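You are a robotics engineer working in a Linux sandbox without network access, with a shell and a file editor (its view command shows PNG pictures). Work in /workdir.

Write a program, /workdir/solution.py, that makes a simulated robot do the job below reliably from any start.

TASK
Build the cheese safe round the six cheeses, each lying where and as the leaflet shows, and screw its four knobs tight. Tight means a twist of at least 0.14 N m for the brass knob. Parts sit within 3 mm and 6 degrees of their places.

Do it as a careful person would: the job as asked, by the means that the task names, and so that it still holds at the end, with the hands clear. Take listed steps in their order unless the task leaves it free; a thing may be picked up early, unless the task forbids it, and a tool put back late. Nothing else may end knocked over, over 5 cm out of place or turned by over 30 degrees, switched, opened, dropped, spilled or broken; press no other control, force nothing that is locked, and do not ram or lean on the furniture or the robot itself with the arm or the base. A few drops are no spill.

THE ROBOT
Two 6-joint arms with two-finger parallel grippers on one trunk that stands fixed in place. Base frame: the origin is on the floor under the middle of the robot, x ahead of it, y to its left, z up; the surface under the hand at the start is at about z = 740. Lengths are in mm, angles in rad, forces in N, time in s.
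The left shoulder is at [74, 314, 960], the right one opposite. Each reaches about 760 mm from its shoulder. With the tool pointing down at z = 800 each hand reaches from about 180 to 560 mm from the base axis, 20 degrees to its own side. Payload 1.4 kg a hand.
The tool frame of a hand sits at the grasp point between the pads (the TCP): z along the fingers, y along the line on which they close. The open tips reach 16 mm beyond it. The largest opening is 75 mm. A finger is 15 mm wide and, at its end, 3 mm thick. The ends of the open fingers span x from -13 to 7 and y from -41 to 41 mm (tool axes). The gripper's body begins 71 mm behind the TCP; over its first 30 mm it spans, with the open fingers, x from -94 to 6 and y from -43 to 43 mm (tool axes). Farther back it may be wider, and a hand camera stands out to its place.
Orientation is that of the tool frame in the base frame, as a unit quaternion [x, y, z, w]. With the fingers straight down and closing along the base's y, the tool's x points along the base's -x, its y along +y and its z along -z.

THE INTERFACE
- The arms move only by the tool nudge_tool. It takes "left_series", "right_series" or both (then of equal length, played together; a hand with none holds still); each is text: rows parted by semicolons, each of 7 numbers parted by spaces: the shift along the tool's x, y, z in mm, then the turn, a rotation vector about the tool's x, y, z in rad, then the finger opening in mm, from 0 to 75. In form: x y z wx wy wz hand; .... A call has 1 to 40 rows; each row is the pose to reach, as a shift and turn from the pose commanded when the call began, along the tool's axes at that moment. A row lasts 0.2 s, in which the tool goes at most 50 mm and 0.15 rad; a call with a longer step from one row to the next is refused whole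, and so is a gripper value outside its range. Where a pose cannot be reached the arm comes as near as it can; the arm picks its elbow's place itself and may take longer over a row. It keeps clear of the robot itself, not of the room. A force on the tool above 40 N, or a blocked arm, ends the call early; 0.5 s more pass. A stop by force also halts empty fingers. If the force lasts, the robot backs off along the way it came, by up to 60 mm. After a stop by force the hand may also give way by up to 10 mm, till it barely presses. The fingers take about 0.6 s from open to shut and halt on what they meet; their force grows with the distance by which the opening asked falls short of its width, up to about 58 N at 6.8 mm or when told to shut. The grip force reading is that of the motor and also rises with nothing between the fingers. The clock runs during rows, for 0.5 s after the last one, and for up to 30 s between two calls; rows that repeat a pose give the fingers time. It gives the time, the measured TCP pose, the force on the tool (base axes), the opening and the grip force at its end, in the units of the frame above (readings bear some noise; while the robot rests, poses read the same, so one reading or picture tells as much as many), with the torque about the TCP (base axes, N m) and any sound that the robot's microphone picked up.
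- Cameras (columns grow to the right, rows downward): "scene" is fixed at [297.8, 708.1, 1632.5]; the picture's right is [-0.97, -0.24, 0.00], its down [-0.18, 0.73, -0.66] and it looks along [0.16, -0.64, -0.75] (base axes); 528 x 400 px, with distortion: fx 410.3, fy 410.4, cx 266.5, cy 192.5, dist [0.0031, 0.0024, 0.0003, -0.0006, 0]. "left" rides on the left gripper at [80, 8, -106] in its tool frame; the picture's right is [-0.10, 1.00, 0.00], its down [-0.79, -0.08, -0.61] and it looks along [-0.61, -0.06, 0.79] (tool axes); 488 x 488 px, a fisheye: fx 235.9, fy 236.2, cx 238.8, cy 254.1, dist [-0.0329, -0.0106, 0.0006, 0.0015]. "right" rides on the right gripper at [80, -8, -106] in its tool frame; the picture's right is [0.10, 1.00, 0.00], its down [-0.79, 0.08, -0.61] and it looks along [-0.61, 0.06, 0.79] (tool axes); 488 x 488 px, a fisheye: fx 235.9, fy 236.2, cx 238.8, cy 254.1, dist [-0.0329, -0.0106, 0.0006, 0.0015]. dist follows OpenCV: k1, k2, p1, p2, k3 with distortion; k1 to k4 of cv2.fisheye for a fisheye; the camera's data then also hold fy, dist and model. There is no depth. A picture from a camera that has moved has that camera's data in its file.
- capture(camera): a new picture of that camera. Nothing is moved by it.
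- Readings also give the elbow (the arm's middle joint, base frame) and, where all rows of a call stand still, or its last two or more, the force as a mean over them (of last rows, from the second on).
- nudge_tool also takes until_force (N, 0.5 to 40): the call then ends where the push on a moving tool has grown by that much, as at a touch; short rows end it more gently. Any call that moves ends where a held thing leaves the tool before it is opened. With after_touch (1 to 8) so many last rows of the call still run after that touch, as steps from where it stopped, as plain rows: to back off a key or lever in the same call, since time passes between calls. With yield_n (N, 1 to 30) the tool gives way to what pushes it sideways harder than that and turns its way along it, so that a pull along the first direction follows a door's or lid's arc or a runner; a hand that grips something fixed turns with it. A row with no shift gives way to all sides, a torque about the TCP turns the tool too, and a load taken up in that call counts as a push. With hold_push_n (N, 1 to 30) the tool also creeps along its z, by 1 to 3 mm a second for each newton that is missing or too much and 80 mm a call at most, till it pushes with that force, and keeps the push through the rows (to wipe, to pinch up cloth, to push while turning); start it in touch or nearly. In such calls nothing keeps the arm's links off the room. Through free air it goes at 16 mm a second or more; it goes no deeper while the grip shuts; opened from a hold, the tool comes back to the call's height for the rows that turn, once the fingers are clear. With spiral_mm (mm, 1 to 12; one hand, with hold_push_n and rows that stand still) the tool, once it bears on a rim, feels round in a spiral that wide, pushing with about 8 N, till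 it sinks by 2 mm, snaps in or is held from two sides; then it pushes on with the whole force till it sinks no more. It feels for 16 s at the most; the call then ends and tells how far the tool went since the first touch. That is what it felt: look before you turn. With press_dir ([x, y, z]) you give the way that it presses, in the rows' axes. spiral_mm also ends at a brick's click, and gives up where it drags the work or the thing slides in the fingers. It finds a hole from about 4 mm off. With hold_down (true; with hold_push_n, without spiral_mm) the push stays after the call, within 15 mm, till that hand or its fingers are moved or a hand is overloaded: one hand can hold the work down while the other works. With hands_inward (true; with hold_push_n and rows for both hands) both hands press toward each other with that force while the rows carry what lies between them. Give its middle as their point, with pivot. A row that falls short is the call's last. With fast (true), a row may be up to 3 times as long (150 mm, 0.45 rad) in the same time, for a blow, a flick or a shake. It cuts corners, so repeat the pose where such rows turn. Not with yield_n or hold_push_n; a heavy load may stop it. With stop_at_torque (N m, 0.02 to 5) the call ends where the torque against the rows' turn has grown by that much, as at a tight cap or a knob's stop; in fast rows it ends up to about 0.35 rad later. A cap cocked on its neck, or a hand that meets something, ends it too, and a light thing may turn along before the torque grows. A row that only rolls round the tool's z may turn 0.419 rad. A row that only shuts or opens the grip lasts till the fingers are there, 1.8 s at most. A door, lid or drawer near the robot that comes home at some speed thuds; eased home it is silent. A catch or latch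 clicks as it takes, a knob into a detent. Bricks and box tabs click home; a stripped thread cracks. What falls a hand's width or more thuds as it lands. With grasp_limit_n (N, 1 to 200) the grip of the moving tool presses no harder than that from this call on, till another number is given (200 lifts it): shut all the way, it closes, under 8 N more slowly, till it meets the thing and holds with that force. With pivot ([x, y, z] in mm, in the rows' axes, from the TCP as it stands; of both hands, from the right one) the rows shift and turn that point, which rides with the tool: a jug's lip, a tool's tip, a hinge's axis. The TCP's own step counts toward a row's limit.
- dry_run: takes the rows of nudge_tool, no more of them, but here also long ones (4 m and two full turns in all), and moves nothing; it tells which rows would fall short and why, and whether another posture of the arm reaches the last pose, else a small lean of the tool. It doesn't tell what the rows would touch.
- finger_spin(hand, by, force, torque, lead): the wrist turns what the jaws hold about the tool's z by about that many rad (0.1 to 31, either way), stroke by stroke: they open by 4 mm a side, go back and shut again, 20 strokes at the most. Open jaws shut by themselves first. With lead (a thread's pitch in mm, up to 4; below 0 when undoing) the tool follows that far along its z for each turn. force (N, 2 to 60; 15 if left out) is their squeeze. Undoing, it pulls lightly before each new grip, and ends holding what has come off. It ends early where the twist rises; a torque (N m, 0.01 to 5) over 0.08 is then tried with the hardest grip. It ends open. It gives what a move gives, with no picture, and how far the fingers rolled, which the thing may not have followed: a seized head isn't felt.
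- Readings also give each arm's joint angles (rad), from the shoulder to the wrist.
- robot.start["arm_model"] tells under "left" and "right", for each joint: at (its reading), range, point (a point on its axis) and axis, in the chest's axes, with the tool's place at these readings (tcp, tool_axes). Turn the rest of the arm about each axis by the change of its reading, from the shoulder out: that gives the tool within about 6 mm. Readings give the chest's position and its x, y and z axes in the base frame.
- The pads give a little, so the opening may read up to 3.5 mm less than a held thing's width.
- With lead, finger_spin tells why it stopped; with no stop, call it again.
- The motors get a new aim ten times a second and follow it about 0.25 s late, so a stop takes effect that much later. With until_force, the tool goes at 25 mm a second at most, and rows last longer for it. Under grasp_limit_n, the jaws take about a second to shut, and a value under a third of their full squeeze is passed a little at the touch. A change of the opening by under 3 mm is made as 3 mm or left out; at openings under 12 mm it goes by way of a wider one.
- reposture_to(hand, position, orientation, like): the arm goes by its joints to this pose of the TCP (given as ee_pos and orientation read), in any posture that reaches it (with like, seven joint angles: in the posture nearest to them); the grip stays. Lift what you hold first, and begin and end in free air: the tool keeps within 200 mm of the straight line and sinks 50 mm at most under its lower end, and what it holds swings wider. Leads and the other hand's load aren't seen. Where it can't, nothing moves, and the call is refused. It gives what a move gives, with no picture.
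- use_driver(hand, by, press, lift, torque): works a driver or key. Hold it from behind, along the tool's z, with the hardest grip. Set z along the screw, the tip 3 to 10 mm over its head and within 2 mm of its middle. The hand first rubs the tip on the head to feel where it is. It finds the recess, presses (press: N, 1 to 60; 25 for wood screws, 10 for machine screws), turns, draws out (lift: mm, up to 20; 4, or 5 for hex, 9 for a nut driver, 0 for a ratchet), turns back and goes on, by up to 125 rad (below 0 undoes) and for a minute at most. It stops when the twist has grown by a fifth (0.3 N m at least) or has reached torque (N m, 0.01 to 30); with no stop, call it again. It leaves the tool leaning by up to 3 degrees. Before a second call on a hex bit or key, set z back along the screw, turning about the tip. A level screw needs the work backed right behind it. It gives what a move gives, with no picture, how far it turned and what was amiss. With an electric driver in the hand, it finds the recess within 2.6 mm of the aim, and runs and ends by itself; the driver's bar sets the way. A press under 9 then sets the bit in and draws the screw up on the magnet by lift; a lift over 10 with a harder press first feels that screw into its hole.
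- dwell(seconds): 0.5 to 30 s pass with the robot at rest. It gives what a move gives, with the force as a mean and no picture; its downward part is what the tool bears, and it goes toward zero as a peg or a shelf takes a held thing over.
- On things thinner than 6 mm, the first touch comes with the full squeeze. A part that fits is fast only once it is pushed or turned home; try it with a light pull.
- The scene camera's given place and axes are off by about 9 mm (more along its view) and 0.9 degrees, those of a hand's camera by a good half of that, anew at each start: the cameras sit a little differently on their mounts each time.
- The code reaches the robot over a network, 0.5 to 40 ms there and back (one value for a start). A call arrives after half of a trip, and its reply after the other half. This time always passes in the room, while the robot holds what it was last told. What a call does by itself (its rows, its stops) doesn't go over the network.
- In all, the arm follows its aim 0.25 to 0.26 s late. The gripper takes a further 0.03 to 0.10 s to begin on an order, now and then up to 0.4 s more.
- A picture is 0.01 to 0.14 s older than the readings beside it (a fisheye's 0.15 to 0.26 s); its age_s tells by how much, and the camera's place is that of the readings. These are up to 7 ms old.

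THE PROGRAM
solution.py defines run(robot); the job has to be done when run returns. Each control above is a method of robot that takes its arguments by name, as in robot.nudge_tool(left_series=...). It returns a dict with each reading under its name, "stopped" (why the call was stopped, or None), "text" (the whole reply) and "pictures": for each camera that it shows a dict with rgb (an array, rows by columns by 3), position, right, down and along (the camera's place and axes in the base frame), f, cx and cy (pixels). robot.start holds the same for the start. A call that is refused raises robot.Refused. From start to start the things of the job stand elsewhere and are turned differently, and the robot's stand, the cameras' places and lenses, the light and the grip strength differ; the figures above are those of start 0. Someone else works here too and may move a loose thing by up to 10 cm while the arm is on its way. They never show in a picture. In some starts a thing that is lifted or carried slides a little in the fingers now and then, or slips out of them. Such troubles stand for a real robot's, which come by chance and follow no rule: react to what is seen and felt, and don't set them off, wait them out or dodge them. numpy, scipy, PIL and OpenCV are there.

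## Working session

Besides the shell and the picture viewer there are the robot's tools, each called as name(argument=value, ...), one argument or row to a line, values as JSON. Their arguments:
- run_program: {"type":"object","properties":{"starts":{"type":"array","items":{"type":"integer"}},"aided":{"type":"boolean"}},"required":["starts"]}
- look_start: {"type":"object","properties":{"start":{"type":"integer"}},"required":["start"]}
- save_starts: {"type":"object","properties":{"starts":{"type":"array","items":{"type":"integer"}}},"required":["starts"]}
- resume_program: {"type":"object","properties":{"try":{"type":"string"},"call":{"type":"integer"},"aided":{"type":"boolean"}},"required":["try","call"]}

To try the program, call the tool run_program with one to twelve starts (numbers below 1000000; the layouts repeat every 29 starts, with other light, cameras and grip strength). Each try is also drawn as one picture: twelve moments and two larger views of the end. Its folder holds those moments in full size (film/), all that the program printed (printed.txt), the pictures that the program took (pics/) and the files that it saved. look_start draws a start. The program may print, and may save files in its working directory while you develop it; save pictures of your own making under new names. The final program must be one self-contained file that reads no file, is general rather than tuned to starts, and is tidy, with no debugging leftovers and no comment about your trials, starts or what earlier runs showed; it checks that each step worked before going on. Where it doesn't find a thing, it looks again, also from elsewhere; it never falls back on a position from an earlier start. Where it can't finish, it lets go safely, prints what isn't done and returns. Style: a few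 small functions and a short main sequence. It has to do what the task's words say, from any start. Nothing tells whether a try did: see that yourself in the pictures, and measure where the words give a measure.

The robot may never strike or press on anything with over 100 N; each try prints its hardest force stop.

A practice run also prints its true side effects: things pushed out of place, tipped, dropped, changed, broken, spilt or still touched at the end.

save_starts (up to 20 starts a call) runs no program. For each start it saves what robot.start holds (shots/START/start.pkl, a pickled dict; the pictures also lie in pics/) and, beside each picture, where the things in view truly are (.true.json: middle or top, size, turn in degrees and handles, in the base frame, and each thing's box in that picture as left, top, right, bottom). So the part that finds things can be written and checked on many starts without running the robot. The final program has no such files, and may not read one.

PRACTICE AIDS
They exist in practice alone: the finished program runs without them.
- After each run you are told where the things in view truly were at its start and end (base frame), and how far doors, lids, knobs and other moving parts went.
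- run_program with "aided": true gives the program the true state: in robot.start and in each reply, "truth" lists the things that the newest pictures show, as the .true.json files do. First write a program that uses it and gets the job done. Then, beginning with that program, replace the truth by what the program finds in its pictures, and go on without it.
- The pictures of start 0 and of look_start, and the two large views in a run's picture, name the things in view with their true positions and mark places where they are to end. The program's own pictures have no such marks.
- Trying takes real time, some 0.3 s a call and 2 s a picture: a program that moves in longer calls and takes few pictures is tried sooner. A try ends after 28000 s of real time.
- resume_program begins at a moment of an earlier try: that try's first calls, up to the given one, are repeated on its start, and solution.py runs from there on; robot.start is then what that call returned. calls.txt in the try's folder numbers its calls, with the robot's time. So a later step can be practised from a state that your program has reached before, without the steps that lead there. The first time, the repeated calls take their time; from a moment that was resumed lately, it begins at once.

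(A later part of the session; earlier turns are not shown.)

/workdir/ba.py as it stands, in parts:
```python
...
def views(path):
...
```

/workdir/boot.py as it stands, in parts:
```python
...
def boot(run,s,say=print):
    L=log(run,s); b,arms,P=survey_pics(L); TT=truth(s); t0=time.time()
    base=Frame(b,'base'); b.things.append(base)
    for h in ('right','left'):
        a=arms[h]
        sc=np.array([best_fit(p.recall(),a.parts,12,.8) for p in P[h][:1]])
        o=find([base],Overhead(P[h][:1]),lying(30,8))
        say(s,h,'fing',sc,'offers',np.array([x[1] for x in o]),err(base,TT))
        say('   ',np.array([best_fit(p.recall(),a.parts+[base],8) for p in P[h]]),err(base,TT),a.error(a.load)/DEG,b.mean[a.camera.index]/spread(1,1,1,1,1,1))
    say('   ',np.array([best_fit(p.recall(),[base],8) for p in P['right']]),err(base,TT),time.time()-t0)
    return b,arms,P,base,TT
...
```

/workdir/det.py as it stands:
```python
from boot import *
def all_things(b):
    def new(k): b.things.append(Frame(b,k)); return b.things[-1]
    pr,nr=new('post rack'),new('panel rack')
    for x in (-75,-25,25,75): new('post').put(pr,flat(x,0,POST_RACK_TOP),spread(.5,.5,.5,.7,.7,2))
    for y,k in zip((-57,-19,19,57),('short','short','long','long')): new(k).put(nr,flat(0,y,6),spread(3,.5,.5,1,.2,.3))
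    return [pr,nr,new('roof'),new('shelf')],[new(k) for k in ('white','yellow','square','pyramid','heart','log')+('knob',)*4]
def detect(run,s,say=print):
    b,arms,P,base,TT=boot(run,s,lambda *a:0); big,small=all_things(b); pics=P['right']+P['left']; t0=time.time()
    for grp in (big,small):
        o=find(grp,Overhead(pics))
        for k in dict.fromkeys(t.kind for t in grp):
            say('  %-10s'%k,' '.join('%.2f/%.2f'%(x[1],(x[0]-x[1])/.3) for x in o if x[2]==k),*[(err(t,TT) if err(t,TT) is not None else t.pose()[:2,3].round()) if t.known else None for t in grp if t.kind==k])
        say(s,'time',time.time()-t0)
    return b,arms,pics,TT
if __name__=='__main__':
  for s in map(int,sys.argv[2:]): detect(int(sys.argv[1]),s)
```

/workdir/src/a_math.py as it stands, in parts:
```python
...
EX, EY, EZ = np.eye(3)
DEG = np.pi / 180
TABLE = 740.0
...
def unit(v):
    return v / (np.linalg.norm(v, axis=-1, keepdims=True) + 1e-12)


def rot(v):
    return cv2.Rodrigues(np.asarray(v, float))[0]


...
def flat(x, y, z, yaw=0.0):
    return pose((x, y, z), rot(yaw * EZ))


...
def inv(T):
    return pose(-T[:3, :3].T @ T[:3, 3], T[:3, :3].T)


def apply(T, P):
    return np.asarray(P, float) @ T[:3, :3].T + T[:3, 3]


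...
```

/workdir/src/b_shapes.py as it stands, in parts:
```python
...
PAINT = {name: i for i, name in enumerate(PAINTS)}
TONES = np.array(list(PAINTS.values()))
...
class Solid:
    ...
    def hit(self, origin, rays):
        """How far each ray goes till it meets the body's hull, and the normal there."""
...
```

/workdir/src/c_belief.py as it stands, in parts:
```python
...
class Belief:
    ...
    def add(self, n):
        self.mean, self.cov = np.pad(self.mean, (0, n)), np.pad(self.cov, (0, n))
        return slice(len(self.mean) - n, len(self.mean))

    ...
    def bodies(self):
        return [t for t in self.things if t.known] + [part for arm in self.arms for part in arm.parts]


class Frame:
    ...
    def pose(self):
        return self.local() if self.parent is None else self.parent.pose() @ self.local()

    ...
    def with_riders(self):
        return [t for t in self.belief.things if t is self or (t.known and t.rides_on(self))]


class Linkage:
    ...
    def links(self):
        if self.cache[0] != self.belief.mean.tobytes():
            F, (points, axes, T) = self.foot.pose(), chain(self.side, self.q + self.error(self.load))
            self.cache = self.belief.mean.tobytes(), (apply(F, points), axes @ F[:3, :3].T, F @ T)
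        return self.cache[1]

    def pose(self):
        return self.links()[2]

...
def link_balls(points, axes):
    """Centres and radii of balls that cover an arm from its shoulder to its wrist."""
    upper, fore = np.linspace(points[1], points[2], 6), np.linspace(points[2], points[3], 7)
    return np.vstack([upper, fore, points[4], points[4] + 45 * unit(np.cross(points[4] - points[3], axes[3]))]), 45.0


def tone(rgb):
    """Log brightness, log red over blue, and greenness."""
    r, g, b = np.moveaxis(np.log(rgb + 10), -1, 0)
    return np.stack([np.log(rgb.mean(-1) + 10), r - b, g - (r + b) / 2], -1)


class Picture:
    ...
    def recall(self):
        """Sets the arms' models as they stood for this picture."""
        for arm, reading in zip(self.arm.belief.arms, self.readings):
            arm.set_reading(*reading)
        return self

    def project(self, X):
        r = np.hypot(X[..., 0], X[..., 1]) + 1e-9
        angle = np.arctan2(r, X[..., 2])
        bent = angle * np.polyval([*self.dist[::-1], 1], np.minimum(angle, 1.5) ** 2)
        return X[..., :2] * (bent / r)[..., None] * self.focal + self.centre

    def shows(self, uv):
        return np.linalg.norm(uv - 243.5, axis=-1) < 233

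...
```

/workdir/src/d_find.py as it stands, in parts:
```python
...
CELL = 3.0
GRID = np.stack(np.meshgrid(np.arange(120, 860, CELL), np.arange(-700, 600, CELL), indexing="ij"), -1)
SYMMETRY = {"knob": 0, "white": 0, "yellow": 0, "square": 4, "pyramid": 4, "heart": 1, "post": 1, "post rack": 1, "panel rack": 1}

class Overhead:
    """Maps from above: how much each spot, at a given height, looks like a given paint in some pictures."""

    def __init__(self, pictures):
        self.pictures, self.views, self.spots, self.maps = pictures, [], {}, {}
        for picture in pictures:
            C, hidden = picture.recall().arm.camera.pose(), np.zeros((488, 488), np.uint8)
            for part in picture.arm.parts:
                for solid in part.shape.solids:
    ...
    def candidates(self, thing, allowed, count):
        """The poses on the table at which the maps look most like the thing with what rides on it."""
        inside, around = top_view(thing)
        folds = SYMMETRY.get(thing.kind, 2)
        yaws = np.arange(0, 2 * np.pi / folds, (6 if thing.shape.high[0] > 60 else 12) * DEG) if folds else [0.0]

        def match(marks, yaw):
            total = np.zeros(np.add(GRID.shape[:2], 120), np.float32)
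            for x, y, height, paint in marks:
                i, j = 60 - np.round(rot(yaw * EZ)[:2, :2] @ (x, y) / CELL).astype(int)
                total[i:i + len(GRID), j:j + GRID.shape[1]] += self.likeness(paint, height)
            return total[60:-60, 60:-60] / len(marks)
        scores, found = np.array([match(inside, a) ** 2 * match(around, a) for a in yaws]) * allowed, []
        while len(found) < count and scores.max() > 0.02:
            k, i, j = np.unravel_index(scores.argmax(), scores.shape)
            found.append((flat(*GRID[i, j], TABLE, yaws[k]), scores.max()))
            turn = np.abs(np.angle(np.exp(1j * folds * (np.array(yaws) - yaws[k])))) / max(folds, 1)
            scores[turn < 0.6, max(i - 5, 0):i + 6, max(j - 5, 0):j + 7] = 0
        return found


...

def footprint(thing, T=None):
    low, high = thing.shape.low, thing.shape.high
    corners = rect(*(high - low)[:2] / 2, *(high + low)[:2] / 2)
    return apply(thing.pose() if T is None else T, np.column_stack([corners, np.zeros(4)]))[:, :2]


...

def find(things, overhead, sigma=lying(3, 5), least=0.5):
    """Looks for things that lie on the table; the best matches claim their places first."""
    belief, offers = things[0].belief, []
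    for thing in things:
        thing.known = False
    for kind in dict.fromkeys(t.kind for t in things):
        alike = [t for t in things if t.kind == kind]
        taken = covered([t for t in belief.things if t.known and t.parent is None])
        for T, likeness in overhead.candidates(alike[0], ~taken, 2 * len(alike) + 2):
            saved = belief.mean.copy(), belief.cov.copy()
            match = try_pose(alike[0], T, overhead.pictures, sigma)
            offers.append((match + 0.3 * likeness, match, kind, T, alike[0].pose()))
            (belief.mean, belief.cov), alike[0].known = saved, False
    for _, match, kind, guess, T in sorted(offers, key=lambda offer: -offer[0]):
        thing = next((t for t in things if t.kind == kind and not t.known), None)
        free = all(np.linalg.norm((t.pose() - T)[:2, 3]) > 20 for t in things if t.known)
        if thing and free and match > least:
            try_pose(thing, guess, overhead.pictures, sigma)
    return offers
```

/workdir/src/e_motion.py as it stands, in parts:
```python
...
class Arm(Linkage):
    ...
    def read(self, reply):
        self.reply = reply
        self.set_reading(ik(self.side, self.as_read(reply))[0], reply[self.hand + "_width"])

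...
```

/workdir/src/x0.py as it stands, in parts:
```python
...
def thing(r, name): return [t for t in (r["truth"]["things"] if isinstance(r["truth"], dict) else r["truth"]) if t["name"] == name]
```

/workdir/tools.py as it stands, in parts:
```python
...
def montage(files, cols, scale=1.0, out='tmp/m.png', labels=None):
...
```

View /workdir/tmp/m.png

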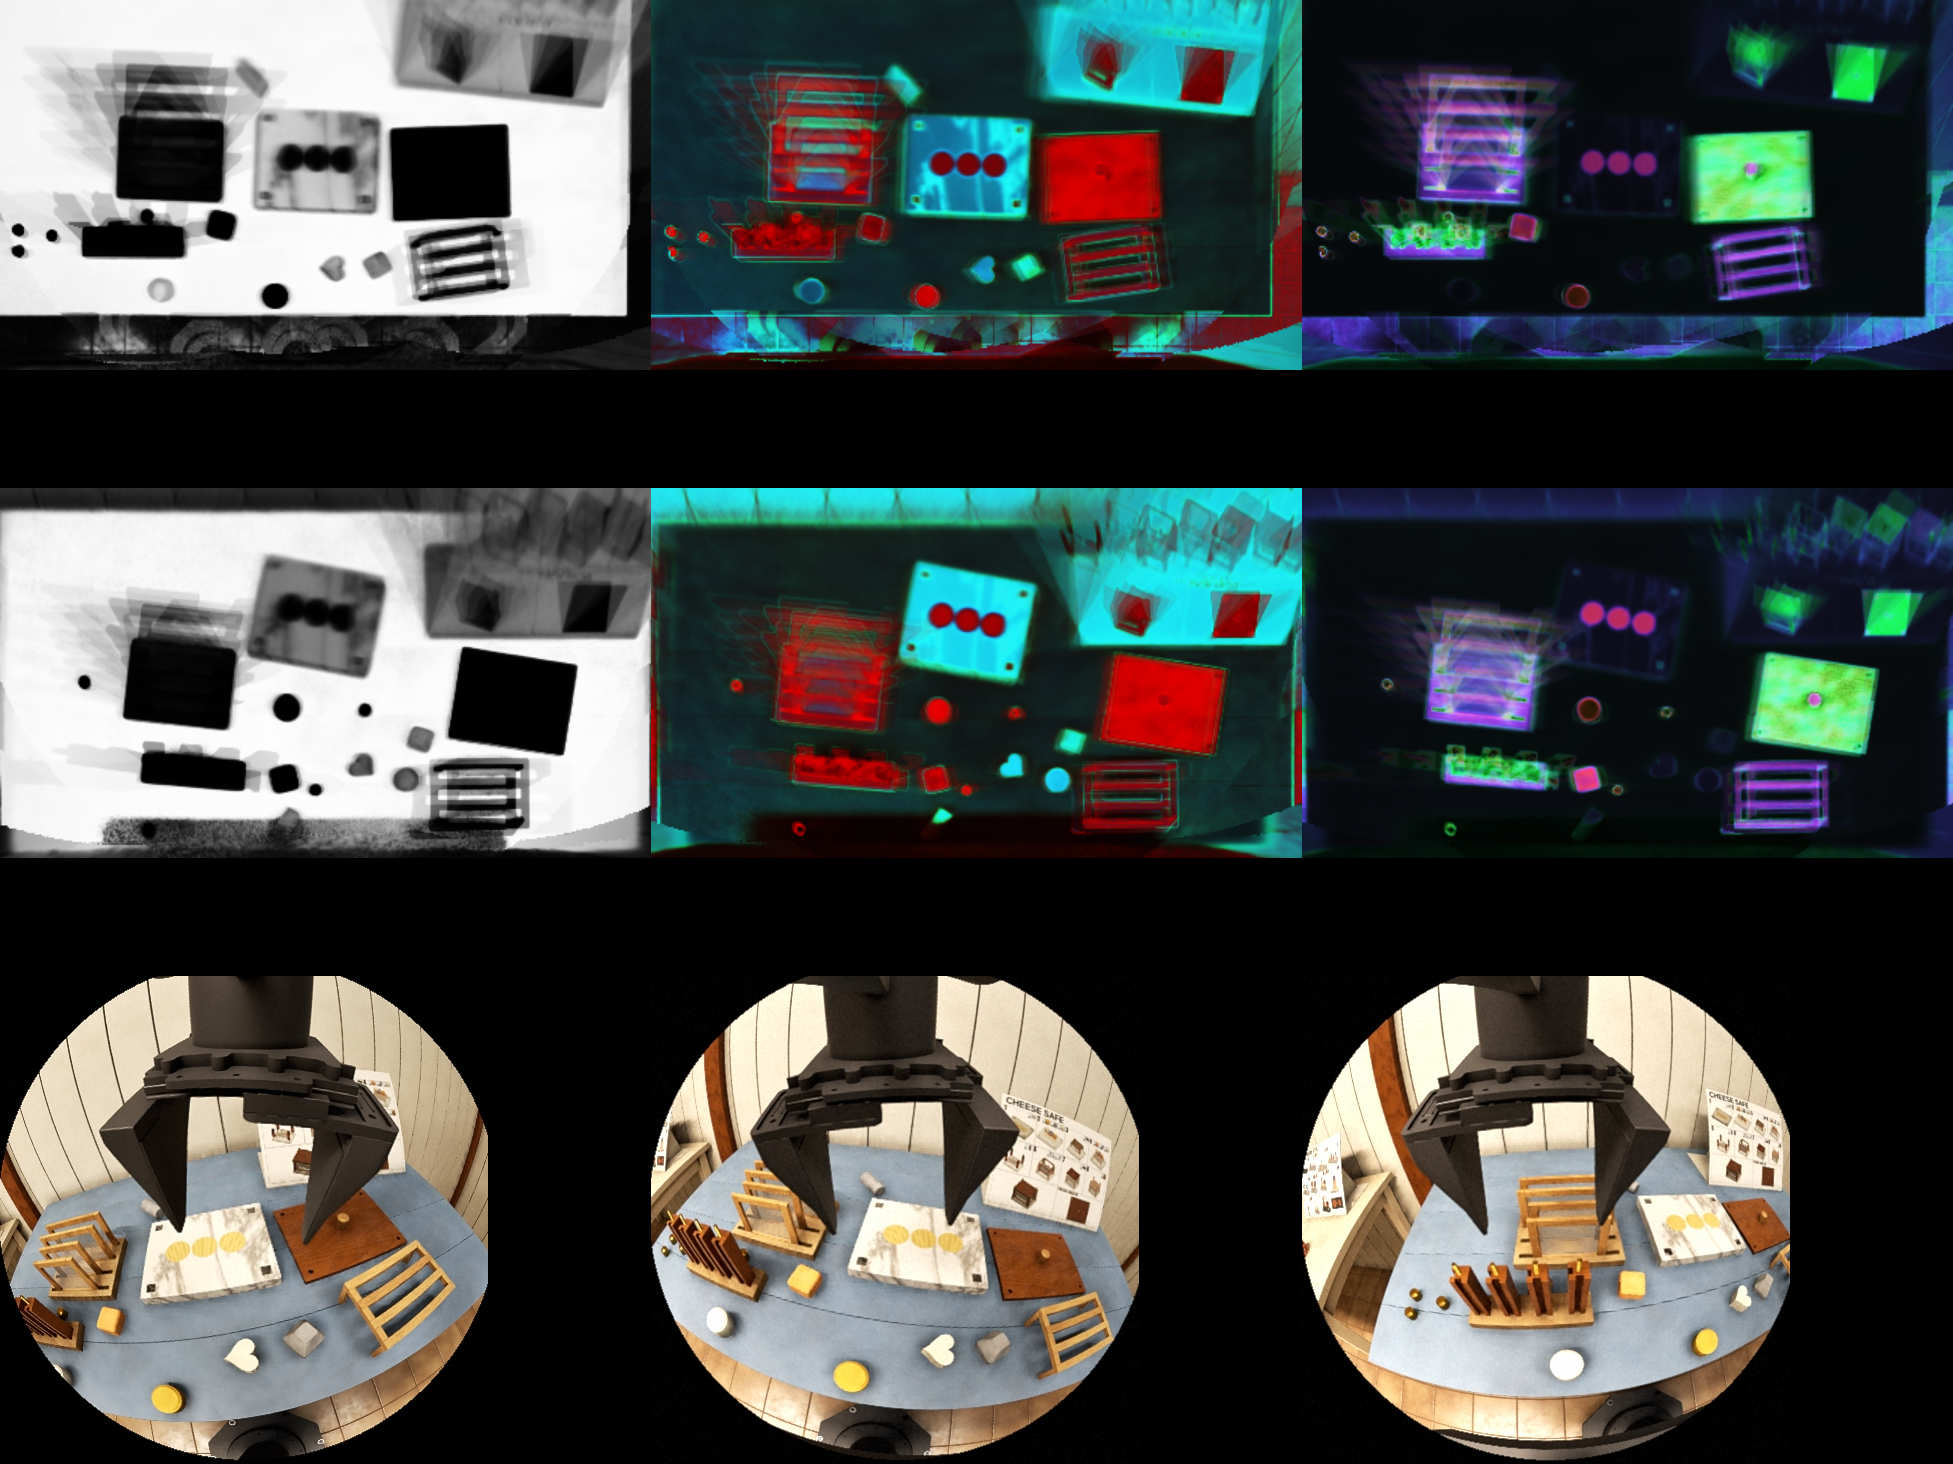

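```bash
cd /workdir && python - <<'E'
p='src/d_find.py'; s=open(p).read()
a=s.index('class Overhead'); e=s.index('def footprint')
s=s[:a]+'''def hidden_by(picture, bodies):
    """The pixels that these bodies or the other arm cover."""
    C, mask = picture.arm.camera.pose(), np.zeros(picture.raw.shape[:2], np.uint8)
    clouds = [apply(inv(C) @ b.pose(), s.rings.reshape(-1, 3)) for b in bodies for s in b.shape.solids if len(s.rings) > 1]
    for arm in picture.arm.belief.arms:
        centres, radius = link_balls(*arm.links()[:2])
        clouds += [c + radius * np.vstack([np.eye(3), -np.eye(3)]) for c in apply(inv(C), centres) if arm is not picture.arm]
    for X in clouds:
        if np.linalg.norm(X.mean(0)) > 50 and X[:, 2].min() > -40:
            X = X[::len(X) // 40 + 1]
            cv2.fillConvexPoly(mask, cv2.convexHull(picture.project((X[:, None] + X).reshape(-1, 3)).astype(np.int32)), 1)
    return cv2.dilate(mask, np.ones((3, 3))) > 0


class Overhead:
    """Maps from above: how much each spot, at a given height, looks like a given paint in some pictures."""

    def __init__(self, pictures):
        self.pictures, self.views, self.spots, self.maps = pictures, [], {}, {}
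        for picture in pictures:
            C, tones = picture.recall().arm.camera.pose(), tone(picture.rgb) - picture.cast
            clear = picture.shows(np.moveaxis(np.indices(tones.shape[:2]), 0, 2))
            clear &= ~hidden_by(picture, picture.arm.belief.bodies())
            light, blue, green = np.median(tones[clear & (np.abs(tones[..., 1] + 0.3) < 0.12) & (tones[..., 0] > 4)], 0)
            dark = 10 / np.exp(tones[..., 0])
            misfit = ((np.maximum(tones[..., 1] - blue * (1 - dark + 10 / np.exp(light)), 0) / (0.08 + 0.3 * dark)) ** 2
                      + ((tones[..., 2] - green) / (0.04 + 0.2 * dark)) ** 2 + (np.maximum(tones[..., 0] - light, 0) / 0.25) ** 4)
            self.views.append((picture, C, np.dstack([tones, 1 / (1 + (misfit / 4) ** 2), clear]).astype(np.float32)))

    def level(self, height):
        """For each picture, the tones and the likeness to the table over the grid, and their weight."""
        if height not in self.spots:
            self.spots[height] = []
            for picture, C, layers in self.views:
                X = apply(inv(C), np.dstack([GRID, np.full(GRID.shape[:2], TABLE + height)]))
                far, seen = np.linalg.norm(X, axis=2), cv2.remap(layers, picture.project(X).astype(np.float32), None, 1)
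                weight = seen[..., 4] * (350 / far) ** 3 * (C[2, 3] - TABLE) / far
                self.spots[height].append((seen[..., :3], seen[..., 3], weight.astype(np.float32)))
        return self.spots[height]

    def likeness(self, paint, height):
        if (paint, height) not in self.maps:
            total, weights = 0.02 * (paint == PAINT["table"]), 0.03
            for tones, table, weight in self.level(height):
                misfit = np.sum(((tones - TONES[paint, :3]) / TONES[paint, 3:] / (1.5, 1.3, 1.3)) ** 2, 2)
                total += weight * (table if paint == PAINT["table"] else (1 - table) / (1 + (misfit / 5) ** 2))
                weights += weight
            self.maps[paint, height] = (total / weights).astype(np.float32)
        return self.maps[paint, height]

    def candidates(self, thing, allowed, count):
        """The poses on the table at which the maps look most like the thing with what rides on it."""
        inside, around = top_view(thing)
        folds = SYMMETRY.get(thing.kind, 2)
        yaws = np.arange(0, 2 * np.pi / folds, (4 if thing.shape.high[0] > 60 else 12) * DEG) if folds else [0.0]

        def match(marks, yaw):
            total = np.zeros(np.add(GRID.shape[:2], 120), np.float32)
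            for x, y, height, paint in marks:
                i, j = 60 - np.round(rot(yaw * EZ)[:2, :2] @ (x, y) / CELL).astype(int)
                total[i:i + len(GRID), j:j + GRID.shape[1]] += self.likeness(paint, height)
            return total[60:-60, 60:-60] / len(marks)
        scores, found = np.array([match(inside, a) * match(around, a) for a in yaws]) * allowed, []
        while len(found) < count and scores.max() > 0.08:
            k, i, j = np.unravel_index(scores.argmax(), scores.shape)
            found.append((flat(*GRID[i, j], TABLE, yaws[k]), scores.max()))
            turn = np.abs(np.angle(np.exp(1j * folds * (np.array(yaws) - yaws[k])))) / max(folds, 1)
            scores[turn < 0.5, max(i - 5, 0):i + 6, max(j - 5, 0):j + 7] = 0
        return found


def top_view(thing):
    """Marks (x, y, height, paint) on a thing as seen from above, and on the table round it."""
    low, high = thing.shape.low[:2] - 14, thing.shape.high[:2] + 14
    step = np.clip((high - low).max() / 60, 1, 3)
    xy = np.stack(np.meshgrid(*(np.arange(a, b, step) for a, b in zip(low, high)), indexing="ij"), -1)
    height, paint = np.zeros(xy.shape[:2]), np.zeros(xy.shape[:2], np.uint8)
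    eye, rays = 1e5 * EZ, unit(np.dstack([xy, np.full(xy.shape[:2], -1e5)])).reshape(-1, 3)
    for part in thing.with_riders():
        T = np.eye(4) if part is thing else inv(part.pose()) @ thing.pose()
        for solid in part.shape.solids:
            z = 1e5 + (solid.hit(apply(T, eye), rays @ T[:3, :3].T)[0] * rays[:, 2]).reshape(height.shape)
            paint[z > height], height = solid.paint, np.maximum(height, z)
    depth = cv2.distanceTransform((paint > 0).astype(np.uint8), cv2.DIST_L2, 3) * step
    away = cv2.distanceTransform((paint == 0).astype(np.uint8), cv2.DIST_L2, 3) * step
    marks, pick = np.dstack([xy, np.round(height / 8) * 8, paint]), np.random.default_rng(0).permutation
    rim = (depth > 2) & ((depth < 10) | (paint != thing.shape.solids[0].paint) | (height > 100))
    inside = [pick(marks[(paint == p) & rim])[:50] for p in np.unique(paint) if p not in (0, PAINT["hole"], PAINT["vague"])]
    around = pick(marks[(away > 3) & (away < 9)])[:50]
    around[:, 2] = np.round(thing.shape.high[2] / 12) * 8
    return ([(x, y, z, int(p)) for x, y, z, p in group] for group in (np.vstack(inside), around))


'''+s[e:]
open(p,'w').write(s)
E
export OMP_NUM_THREADS=1; python det.py 17 0 14 17 3 9 21 2>&1 | cut -c1-230
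```

```text
  post rack  0.21/0.41 0.20/0.41 0.20/0.40 0.17/0.39 None
  panel rack 0.23/0.41 0.24/0.39 0.27/0.37 0.20/0.37 None
  roof       0.82/0.54 0.11/0.45 0.08/0.44 0.10/0.43 [-5.36 -3.72  0.02 -0.47]
  shelf      0.34/0.55 0.68/0.48 0.21/0.45 0.18/0.42 [-6.   -1.35  0.04 -0.18]
0 time 10.711315631866455
  white      0.38/0.47 0.30/0.41 0.58/0.40 0.42/0.39 None
  yellow     0.77/0.28 0.15/0.17 0.23/0.17 0.40/0.17 [-8.02 -4.12 -0.07  0.  ]
  square     0.26/0.37 0.19/0.33 0.15/0.32 0.10/0.29 None
  pyramid    0.42/0.49 0.22/0.44 0.72/0.43 0.16/0.43 [-7.85 -2.52  0.01  0.48]
  heart      0.78/0.61 0.47/0.55 0.45/0.54 0.48/0.52 [-8.66 -1.67 -0.06  0.16]
  log        0.31/0.44 0.23/0.42 0.24/0.41 0.22/0.39 None
  knob       0.31/0.37 0.37/0.37 0.25/0.33 0.21/0.32 0.18/0.31 0.44/0.30 0.41/0.28 0.39/0.28 0.15/0.28 0.32/0.27 None None None None
0 time 18.867292165756226
  post rack  0.13/0.40 0.20/0.40 0.12/0.40 0.22/0.40 None
  panel rack 0.44/0.42 0.19/0.39 0.21/0.38 0.44/0.38 None
  roof       0.80/0.69 0.38/0.50 0.41/0.48 0.39/0.47 [-5.37  0.07  0.03 -0.43]
  shelf      0.67/0.58 0.41/0.54 0.40/0.48 0.39/0.47 [-5.13  0.75  0.02 -0.49]
14 time 10.694185733795166
  white      0.55/0.61 0.53/0.44 0.37/0.43 0.30/0.40 [-3.43  1.73 -0.04  0.  ]
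  yellow     0.35/0.39 0.26/0.33 0.34/0.29 0.11/0.26 None
  square     0.36/0.37 0.28/0.36 0.33/0.35 0.20/0.33 None
  pyramid    0.32/0.56 0.29/0.55 0.79/0.54 0.58/0.46 [-4.32  0.34 -0.08 -0.06]
  heart      0.35/0.55 0.31/0.53 0.34/0.53 0.40/0.52 None
  log        0.21/0.42 0.28/0.41 0.25/0.41 0.29/0.40 None
  knob       0.78/0.49 0.55/0.39 0.28/0.38 0.15/0.38 0.13/0.37 0.29/0.36 0.32/0.36 0.35/0.35 0.27/0.34 0.37/0.34 [ 411. -130.] [253. -30.] None None
14 time 20.207146883010864
  post rack  0.16/0.43 0.36/0.41 0.16/0.41 0.30/0.40 None
  panel rack 0.17/0.37 0.18/0.35 0.45/0.35 0.16/0.34 None
  roof       0.79/0.60 0.46/0.43 0.42/0.43 0.23/0.41 [-2.6  -4.45  0.05 -0.57]
  shelf      0.69/0.51 0.44/0.50 0.37/0.46 0.28/0.44 [-2.54 -2.19 -0.07 -0.38]
17 time 11.679003477096558
  white      0.33/0.38 0.28/0.37 0.23/0.36 0.26/0.35 None
  yellow     0.53/0.36 0.35/0.29 0.25/0.25 0.37/0.23 [-6.44  2.62 -0.19  0.  ]
  square     0.24/0.34 0.33/0.32 0.15/0.29 0.31/0.27 None
  pyramid    0.56/0.43 0.35/0.41 0.38/0.38 0.26/0.37 [-0.61 -1.66  0.02 -2.93]
  heart      0.37/0.43 0.35/0.42 0.29/0.41 0.31/0.41 None
  log        0.28/0.42 0.34/0.39 0.19/0.37 0.26/0.36 None
  knob       0.42/0.63 0.40/0.63 0.38/0.63 0.39/0.49 0.26/0.40 0.20/0.40 0.32/0.39 0.28/0.38 0.20/0.38 0.31/0.37 None None None None
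17 time 20.00172781944275
  post rack  0.23/0.41 0.23/0.40 0.23/0.40 0.23/0.40 None
  panel rack 0.32/0.38 0.22/0.37 0.23/0.36 0.27/0.35 None
  roof       0.84/0.59 0.48/0.49 0.21/0.48 0.28/0.47 [-2.64 -1.43  0.04 -0.58]
  shelf      0.55/0.57 0.80/0.55 0.38/0.49 0.50/0.47 [-2.06 -1.61 -0.02 -0.04]
3 time 10.439882278442383
  white      0.61/0.62 0.60/0.43 0.84/0.41 0.43/0.39 [-2.03 -1.11 -0.13  0.  ]
  yellow     0.52/0.43 0.36/0.40 0.32/0.26 0.23/0.25 [-14.69  25.46  -0.3    0.  ]
  square     0.84/0.40 0.36/0.37 0.84/0.34 0.28/0.32 [ 484. -265.]
  pyramid    0.45/0.61 0.39/0.61 0.82/0.58 0.78/0.50 [-3.15 -1.82 -0.09  2.89]
  heart      0.57/0.68 0.74/0.66 0.48/0.64 0.50/0.62 [-3.06 -2.72 -0.03 -0.51]
  log        0.35/0.45 0.43/0.44 0.39/0.44 0.39/0.42 None
  knob       0.74/0.62 0.54/0.49 0.61/0.46 0.41/0.43 0.36/0.41 0.26/0.40 0.34/0.37 0.25/0.36 0.29/0.35 0.39/0.35 [ 321. -307.] [400. 329.] [342.  79.] None
3 time 18.899865865707397
  post rack  0.18/0.43 0.15/0.42 0.14/0.42 0.14/0.42 None
  panel rack 0.16/0.39 0.16/0.39 0.14/0.37 0.18/0.36 None
  roof       0.83/0.63 0.39/0.49 0.12/0.48 0.33/0.47 [ 7.06 -5.67 -0.01 -0.16]
  shelf      0.51/0.63 0.80/0.58 0.35/0.51 0.46/0.50 [ 6.15 -3.86 -0.   -0.11]
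9 time 10.714659452438354
  white      0.55/0.50 0.27/0.42 0.27/0.41 0.29/0.40 None
  yellow     0.78/0.58 0.09/0.27 0.18/0.27 0.17/0.26 [ 7.84 -3.   -0.14  0.  ]
  square     0.32/0.49 0.37/0.46 0.35/0.46 0.26/0.44 None
  pyramid    0.36/0.51 0.28/0.47 0.33/0.45 0.26/0.43 None
  heart      0.71/0.64 0.50/0.60 0.48/0.59 0.47/0.57 [ 8.32 -3.62 -0.11 -0.98]
  log        0.44/0.42 0.17/0.41 0.38/0.41 0.26/0.41 None
  knob       0.30/0.46 0.28/0.43 0.24/0.35 0.51/0.35 0.29/0.34 0.17/0.32 0.32/0.32 0.48/0.32 0.22/0.32 0.54/0.30 [432. -61.] [417. 254.] None None
9 time 19.710612297058105
  post rack  0.14/0.41 0.15/0.40 0.22/0.40 0.19/0.39 None
  panel rack 0.25/0.41 0.24/0.41 0.24/0.39 0.19/0.39 None
  roof       0.81/0.67 0.31/0.53 0.29/0.53 0.51/0.51 [ 1.49 -0.58 -0.01  0.79]
  shelf      0.71/0.58 0.54/0.54 0.43/0.53 0.60/0.50 [ 1.14 -2.6   0.02  0.67]
21 time 10.916846990585327
  white      0.52/0.51 0.51/0.43 0.55/0.42 0.31/0.40 [-2.33  0.43  0.    0.  ]
  yellow     0.71/0.51 0.20/0.28 0.12/0.24 0.22/0.24 [-0.11 -2.48 -0.1   0.  ]
  square     0.51/0.46 0.35/0.42 0.28/0.40 0.26/0.39 [339. 169.]
  pyramid    0.31/0.52 0.74/0.50 0.74/0.46 0.31/0.46 [-1.13 -1.84 -0.11 -0.32]
  heart      0.70/0.63 0.46/0.60 0.45/0.58 0.48/0.55 [ 0.01 -2.37 -0.08  0.85]
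  log        0.43/0.42 0.19/0.39 0.24/0.39 0.19/0.39 None
  knob       0.50/0.63 0.53/0.56 0.28/0.46 0.56/0.44 0.28/0.39 0.28/0.37 0.24/0.37 0.52/0.36 0.27/0.35 0.25/0.34 [314. 303.] [341. 257.] [334.  58.] None
21 time 19.97408103942871
```

```bash
cd /workdir && export OMP_NUM_THREADS=1; cat > z.py <<'E'
from det import *
ims=[]
for s in (0,14):
    b,arms,P,base,TT=boot(17,s); pics=P['right']+P['left']; o=Overhead(pics)
    for h,ks in ((16,('table',)*3),(24,('white','grey','brass')),(24,('pine','teak','orange'))):
        m=np.dstack([o.likeness(PAINT[k],h) for k in ks]); ims.append(cv2.resize((m[::-1,::-1]*255).astype(np.uint8),None,fx=1.5,fy=1.5))
    if s==0: raw=[np.ascontiguousarray((o.views[i][2][::-1,::-1][...,[3,3,4]]*255).astype(np.uint8)) for i in (2,8,9)]
montage(ims+raw,3,.8)
E
python z.py
```

```text
0 right fing [0.91] offers [0.81 0.82 0.82 0.82] [-0.1  -9.08 -0.01 -0.78]
    [0.84 0.84 0.84 0.82 0.85 0.85] [-0.12 -0.93 -0.01 -0.35] [ 0.04  0.33  0.1  -6.68  0.54 -2.3 ] [-2.3   2.18  4.89 -0.06  0.46 -0.22]
0 left fing [0.89] offers [0.1  0.14 0.18 0.13] None
    [0.38 0.31 0.52 0.33 0.37 0.35] None [-0.15  0.21  0.12  5.09  0.51  6.49] [ 2.11 -5.25 -2.87 -0.27  0.62  0.09]
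    [0.18 0.07 0.16 0.   0.   0.  ] None 7.2683844566345215
14 right fing [0.86] offers [0.86 0.86 0.86 0.86] [-6.23 10.38 -0.01  3.78]
    [0.87 0.87 0.86 0.84 0.84 0.78] [ 0.77 -2.76 -0.02 -0.26] [ 0.07  0.4  -0.05 -0.16  0.16  7.51] [ 3.01 -4.86  6.24 -0.38  0.95  0.07]
14 left fing [0.84] offers [0.16 0.17 0.17 0.17] None
    [0.43 0.38 0.33 0.34 0.4  0.32] None [-0.09 -0.07 -0.08 -0.2  -2.19 -4.9 ] [-1.73  0.92  0.29 -0.09  0.59 -0.18]
    [0.16 0.18 0.16 0.26 0.33 0.  ] None 7.0873658657073975
```

View /workdir/tmp/m.png

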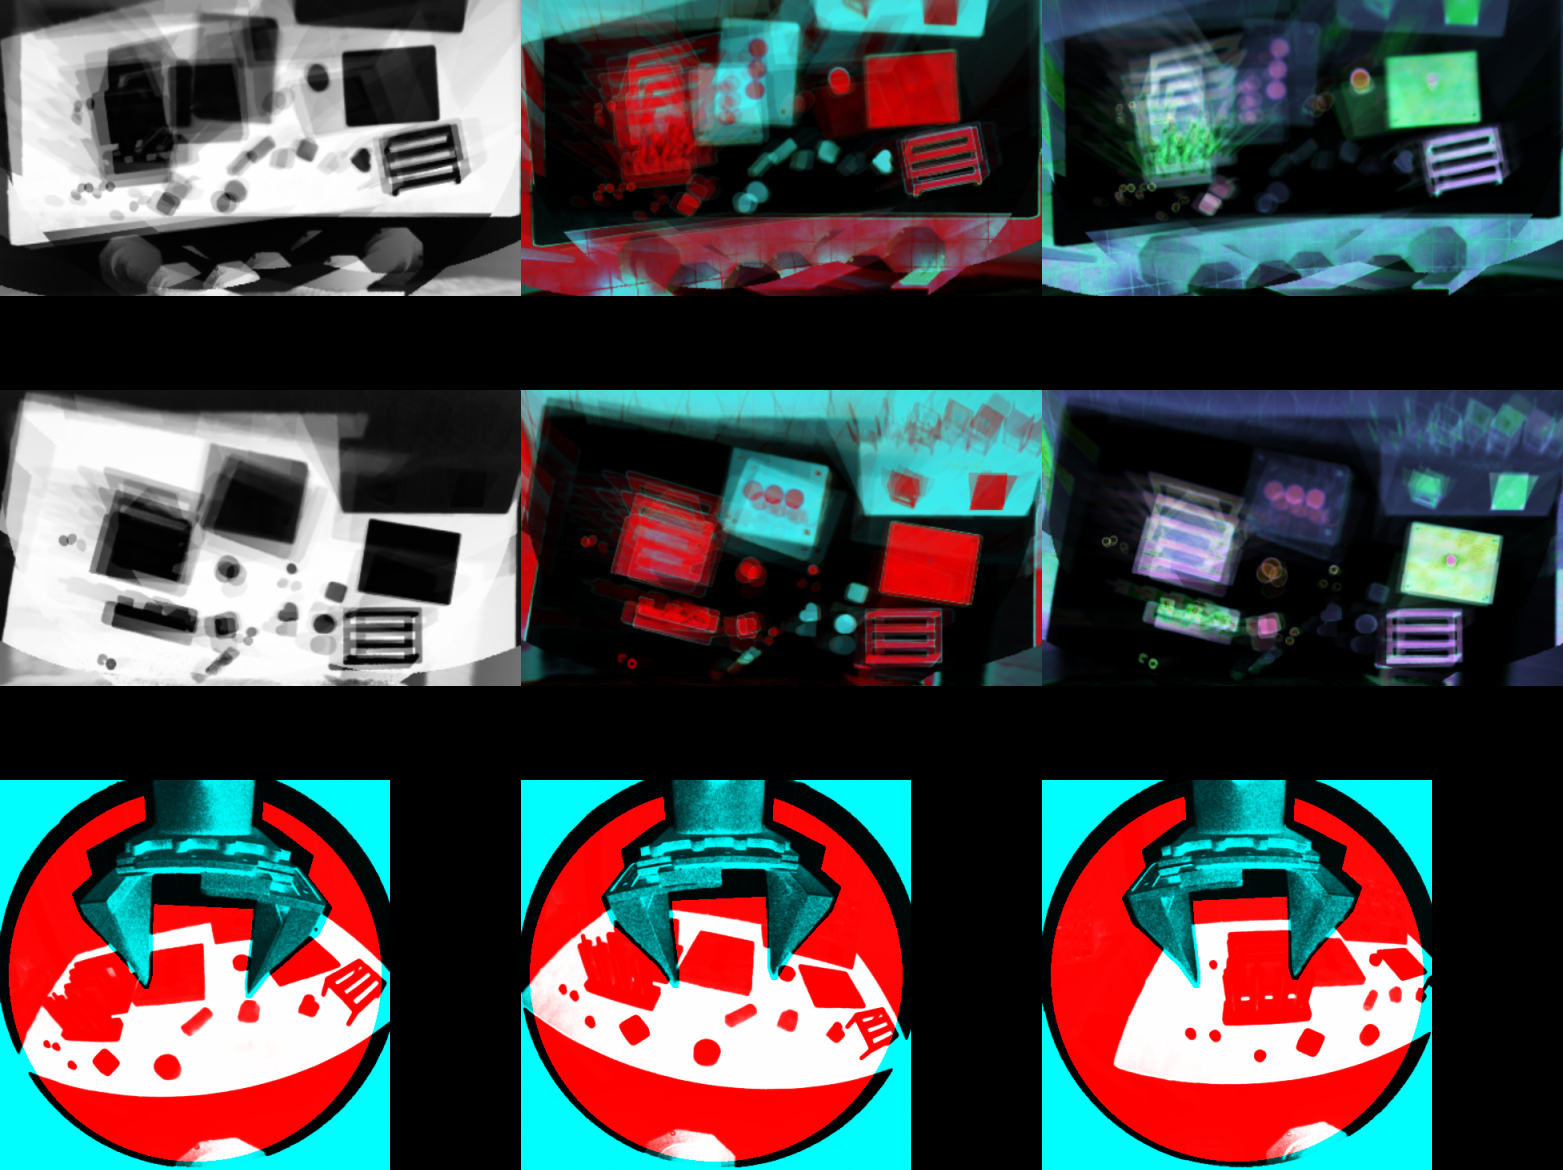

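```bash
cd /workdir && python - <<'E'
p='src/d_find.py'; s=open(p).read()
s=s.replace('''def find(things, overhead, sigma''','''def find(things, pictures, sigma''').replace('''        thing.known = False
    for kind''','''        thing.known = False
    overhead = Overhead(pictures)
    for kind''').replace("overhead.pictures","pictures").replace("self.pictures, self.views, self.spots, self.maps = pictures, [], {}, {}","self.views, self.spots, self.maps = [], {}, {}")
s=s.replace("match(inside, a) * match(around, a)","match(inside, a) ** 2 * match(around, a)")
open(p,'w').write(s)
p='src/c_belief.py'; s=open(p).read()
s=s.replace("return [t for t in self.things if t.known] + [part for arm in self.arms for part in arm.parts]","""placed = [t for t in self.things if t.known and getattr(t.parent, "known", True)]
        return placed + [part for arm in self.arms for part in arm.parts]""")
open(p,'w').write(s)
E
sed -i 's/Overhead(P\[h\]\[:1\])/P[h][:1]/' boot.py; sed -i 's/Overhead(pics)/pics/' det.py
export OMP_NUM_THREADS=1; (python det.py 17 0 14 17 > tmp/a.txt 2>&1 & python det.py 17 3 9 21 > tmp/b.txt 2>&1; wait); cat tmp/a.txt tmp/b.txt | cut -c1-200
```

```text
  post rack  0.68/0.32 0.64/0.30 0.20/0.29 0.22/0.28 [489. 245.]
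  panel rack 0.42/0.26 0.19/0.22 0.26/0.22 0.22/0.20 None
  roof       0.82/0.50 0.35/0.32 0.47/0.32 0.26/0.31 [-1.22 -0.89  0.04 -0.17]
  shelf      0.83/0.45 0.58/0.43 0.55/0.33 0.42/0.31 [-1.97 -0.74  0.03  0.23]
0 time 11.568798065185547
  white      0.84/0.64 0.54/0.45 0.26/0.38 0.22/0.38 [-5.17  1.1  -0.07  0.  ]
  yellow     0.77/0.31 0.22/0.14 0.15/0.13 0.78/0.12 [-3.09  0.3  -0.05  0.  ]
  square     0.73/0.45 0.26/0.34 0.47/0.24 0.46/0.21 [394. 163.]
  pyramid    0.45/0.64 0.46/0.64 0.46/0.56 0.72/0.44 [-3.55  0.29  0.03  0.79]
  heart      0.80/0.63 0.49/0.60 0.46/0.59 0.44/0.58 [-3.16  0.56 -0.06  0.5 ]
  log        0.73/0.43 0.31/0.41 0.33/0.40 0.34/0.40 [-4.73  0.81 -0.12  0.22]
  knob       0.76/0.72 0.79/0.68 0.76/0.60 0.73/0.38 0.38/0.35 0.30/0.32 0.41/0.31 0.32/0.30 0.72/0.30 0.27/0.27 [425. 361.] [430. 417.] [374. 270.] [670. 389.]
0 time 21.366422414779663
  post rack  0.69/0.46 0.59/0.42 0.42/0.32 0.44/0.32 [290. 214.]
  panel rack 0.62/0.47 0.60/0.33 0.79/0.33 0.56/0.29 [465. 241.]
  roof       0.80/0.67 0.36/0.38 0.38/0.38 0.36/0.37 [-2.28 -0.68  0.07 -0.08]
  shelf      0.67/0.54 0.51/0.43 0.39/0.39 0.42/0.34 [-2.51 -0.61 -0.03 -0.18]
14 time 11.810449361801147
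  white      0.72/0.62 0.51/0.45 0.31/0.38 0.54/0.34 [-2.21 -0.8  -0.    0.  ]
  yellow     0.77/0.50 0.22/0.17 0.64/0.15 0.17/0.15 [-0.67  0.11 -0.2   0.  ]
  square     0.67/0.50 0.68/0.45 0.29/0.27 0.30/0.25 [276.  32.]
  pyramid    0.39/0.56 0.29/0.52 0.79/0.50 0.37/0.46 [-1.8  -0.97 -0.05  0.38]
  heart      0.69/0.71 0.50/0.66 0.46/0.59 0.43/0.59 [-2.68 -1.45 -0.11  0.45]
  log        0.16/0.38 0.29/0.38 0.22/0.36 0.16/0.35 None
  knob       0.71/0.75 0.78/0.62 0.80/0.61 0.30/0.41 0.38/0.40 0.33/0.40 0.34/0.37 0.41/0.34 0.29/0.31 0.26/0.28 [467. 431.] [ 413. -130.] [254. -30.] None
14 time 21.90123414993286
  post rack  0.66/0.41 0.58/0.37 0.21/0.33 0.23/0.31 [371. 334.]
  panel rack 0.57/0.40 0.56/0.30 0.62/0.29 0.23/0.28 [537. 261.]
  roof       0.79/0.60 0.46/0.38 0.45/0.37 0.35/0.36 [-2.69 -1.84  0.07  0.1 ]
  shelf      0.75/0.52 0.52/0.41 0.47/0.36 0.55/0.35 [-2.3  -1.48 -0.05  0.29]
17 time 12.067608118057251
  white      0.54/0.34 0.23/0.32 0.27/0.32 0.24/0.32 None
  yellow     0.72/0.51 0.30/0.13 0.23/0.13 0.23/0.11 [-4.51 -0.8  -0.11  0.  ]
  square     0.62/0.30 0.33/0.26 0.33/0.22 0.31/0.22 [405. 160.]
  pyramid    0.79/0.45 0.51/0.35 0.40/0.33 0.35/0.27 [-3.15 -2.75 -0.   -1.91]
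  heart      0.72/0.54 0.47/0.47 0.42/0.47 0.49/0.44 [-4.64 -2.56  0.08  3.11]
  log        0.28/0.35 0.18/0.35 0.20/0.35 0.22/0.34 None
  knob       0.73/0.77 0.69/0.68 0.73/0.64 0.64/0.54 0.27/0.41 0.28/0.35 0.33/0.30 0.31/0.29 0.27/0.28 0.31/0.25 [382. 496.] [353. 566.] [394. 565.] [426. 307.]
17 time 21.431795120239258
  post rack  0.71/0.30 0.23/0.27 0.67/0.27 0.22/0.25 [490. 217.]
  panel rack 0.27/0.22 0.59/0.21 0.26/0.21 0.26/0.21 [653. 155.]
  roof       0.77/0.54 0.31/0.40 0.36/0.36 0.29/0.36 [-2.26 -2.16  0.07 -0.07]
  shelf      0.81/0.52 0.60/0.46 0.56/0.38 0.44/0.34 [-1.24 -2.54 -0.02  0.26]
3 time 11.295897006988525
  white      0.84/0.52 0.62/0.46 0.34/0.39 0.32/0.36 [-3.02 -0.34 -0.14  0.  ]
  yellow     0.78/0.56 0.26/0.15 0.21/0.13 0.26/0.12 [-4.71 -0.49 -0.24  0.  ]
  square     0.84/0.39 0.37/0.33 0.31/0.27 0.80/0.27 [ 484. -264.]
  pyramid    0.49/0.54 0.53/0.53 0.78/0.44 0.37/0.44 [-3.74 -0.89 -0.1   2.86]
  heart      0.74/0.63 0.57/0.61 0.55/0.58 0.68/0.52 [-2.9  -2.37 -0.05 -0.26]
  log        0.75/0.49 0.37/0.41 0.26/0.39 0.20/0.38 [-8.11 -0.1  -0.34  2.1 ]
  knob       0.75/0.73 0.77/0.72 0.78/0.71 0.76/0.64 0.35/0.44 0.39/0.41 0.42/0.36 0.39/0.32 0.20/0.31 0.41/0.30 [418. 342.] [344. 171.] [356.  55.] [ 321. -307.]
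3 time 21.53090476989746
  post rack  0.70/0.33 0.16/0.32 0.16/0.31 0.67/0.30 [475.  77.]
  panel rack 0.57/0.25 0.32/0.24 0.16/0.23 0.14/0.21 [651. 104.]
  roof       0.78/0.60 0.32/0.39 0.45/0.36 0.22/0.35 [-2.58 -0.72  0.01  0.36]
  shelf      0.82/0.51 0.61/0.50 0.56/0.36 0.56/0.34 [-3.15 -0.35  0.03  0.4 ]
9 time 12.57196855545044
  white      0.28/0.40 0.54/0.38 0.25/0.37 0.22/0.37 None
  yellow     0.77/0.52 0.18/0.14 0.61/0.14 0.16/0.11 [-3.23 -0.49 -0.12  0.  ]
  square     0.73/0.47 0.73/0.36 0.37/0.31 0.34/0.30 [386. 193.]
  pyramid    0.80/0.48 0.48/0.46 0.50/0.44 0.33/0.39 [-4.64 -0.06  0.05  0.61]
  heart      0.73/0.63 0.47/0.55 0.49/0.55 0.45/0.50 [-2.85 -0.58 -0.09 -0.04]
  log        0.79/0.47 0.19/0.40 0.25/0.39 0.26/0.39 [-4.81  0.62 -0.56  0.24]
  knob       0.78/0.66 0.81/0.63 0.82/0.62 0.80/0.54 0.30/0.42 0.33/0.38 0.38/0.34 0.39/0.32 0.43/0.30 0.23/0.29 [497. 249.] [455. 226.] [419. -58.] [576. 329.]
9 time 23.142364740371704
  post rack  0.73/0.33 0.69/0.31 0.16/0.29 0.19/0.29 [438. 184.]
  panel rack 0.54/0.30 0.19/0.26 0.24/0.25 0.23/0.25 [656. 115.]
  roof       0.81/0.60 0.39/0.42 0.36/0.41 0.47/0.40 [-2.3   0.73 -0.02  0.7 ]
  shelf      0.73/0.50 0.54/0.40 0.46/0.38 0.48/0.38 [-2.66 -0.95  0.02  0.57]
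21 time 12.156352758407593
  white      0.77/0.56 0.26/0.37 0.23/0.36 0.21/0.36 [-6.65  1.77 -0.09  0.  ]
  yellow     0.68/0.41 0.20/0.15 0.27/0.14 0.40/0.11 [-4.38  0.45 -0.16  0.  ]
  square     0.72/0.48 0.69/0.35 0.25/0.26 0.30/0.23 [330. 153.]
  pyramid    0.34/0.48 0.36/0.48 0.73/0.40 0.32/0.34 [-5.28  0.68 -0.13 -0.58]
  heart      0.68/0.53 0.42/0.52 0.44/0.52 0.44/0.50 [-4.68  0.45  0.04 -0.31]
  log        0.81/0.39 0.19/0.38 0.13/0.37 0.17/0.37 [-5.12  3.1  -0.28  0.49]
  knob       0.74/0.74 0.76/0.70 0.74/0.63 0.78/0.56 0.29/0.39 0.37/0.37 0.32/0.34 0.24/0.30 0.27/0.29 0.24/0.28 [321.  42.] [ 318. -120.] [346. 240.] [318. 289.]
21 time 21.8529531955719
```

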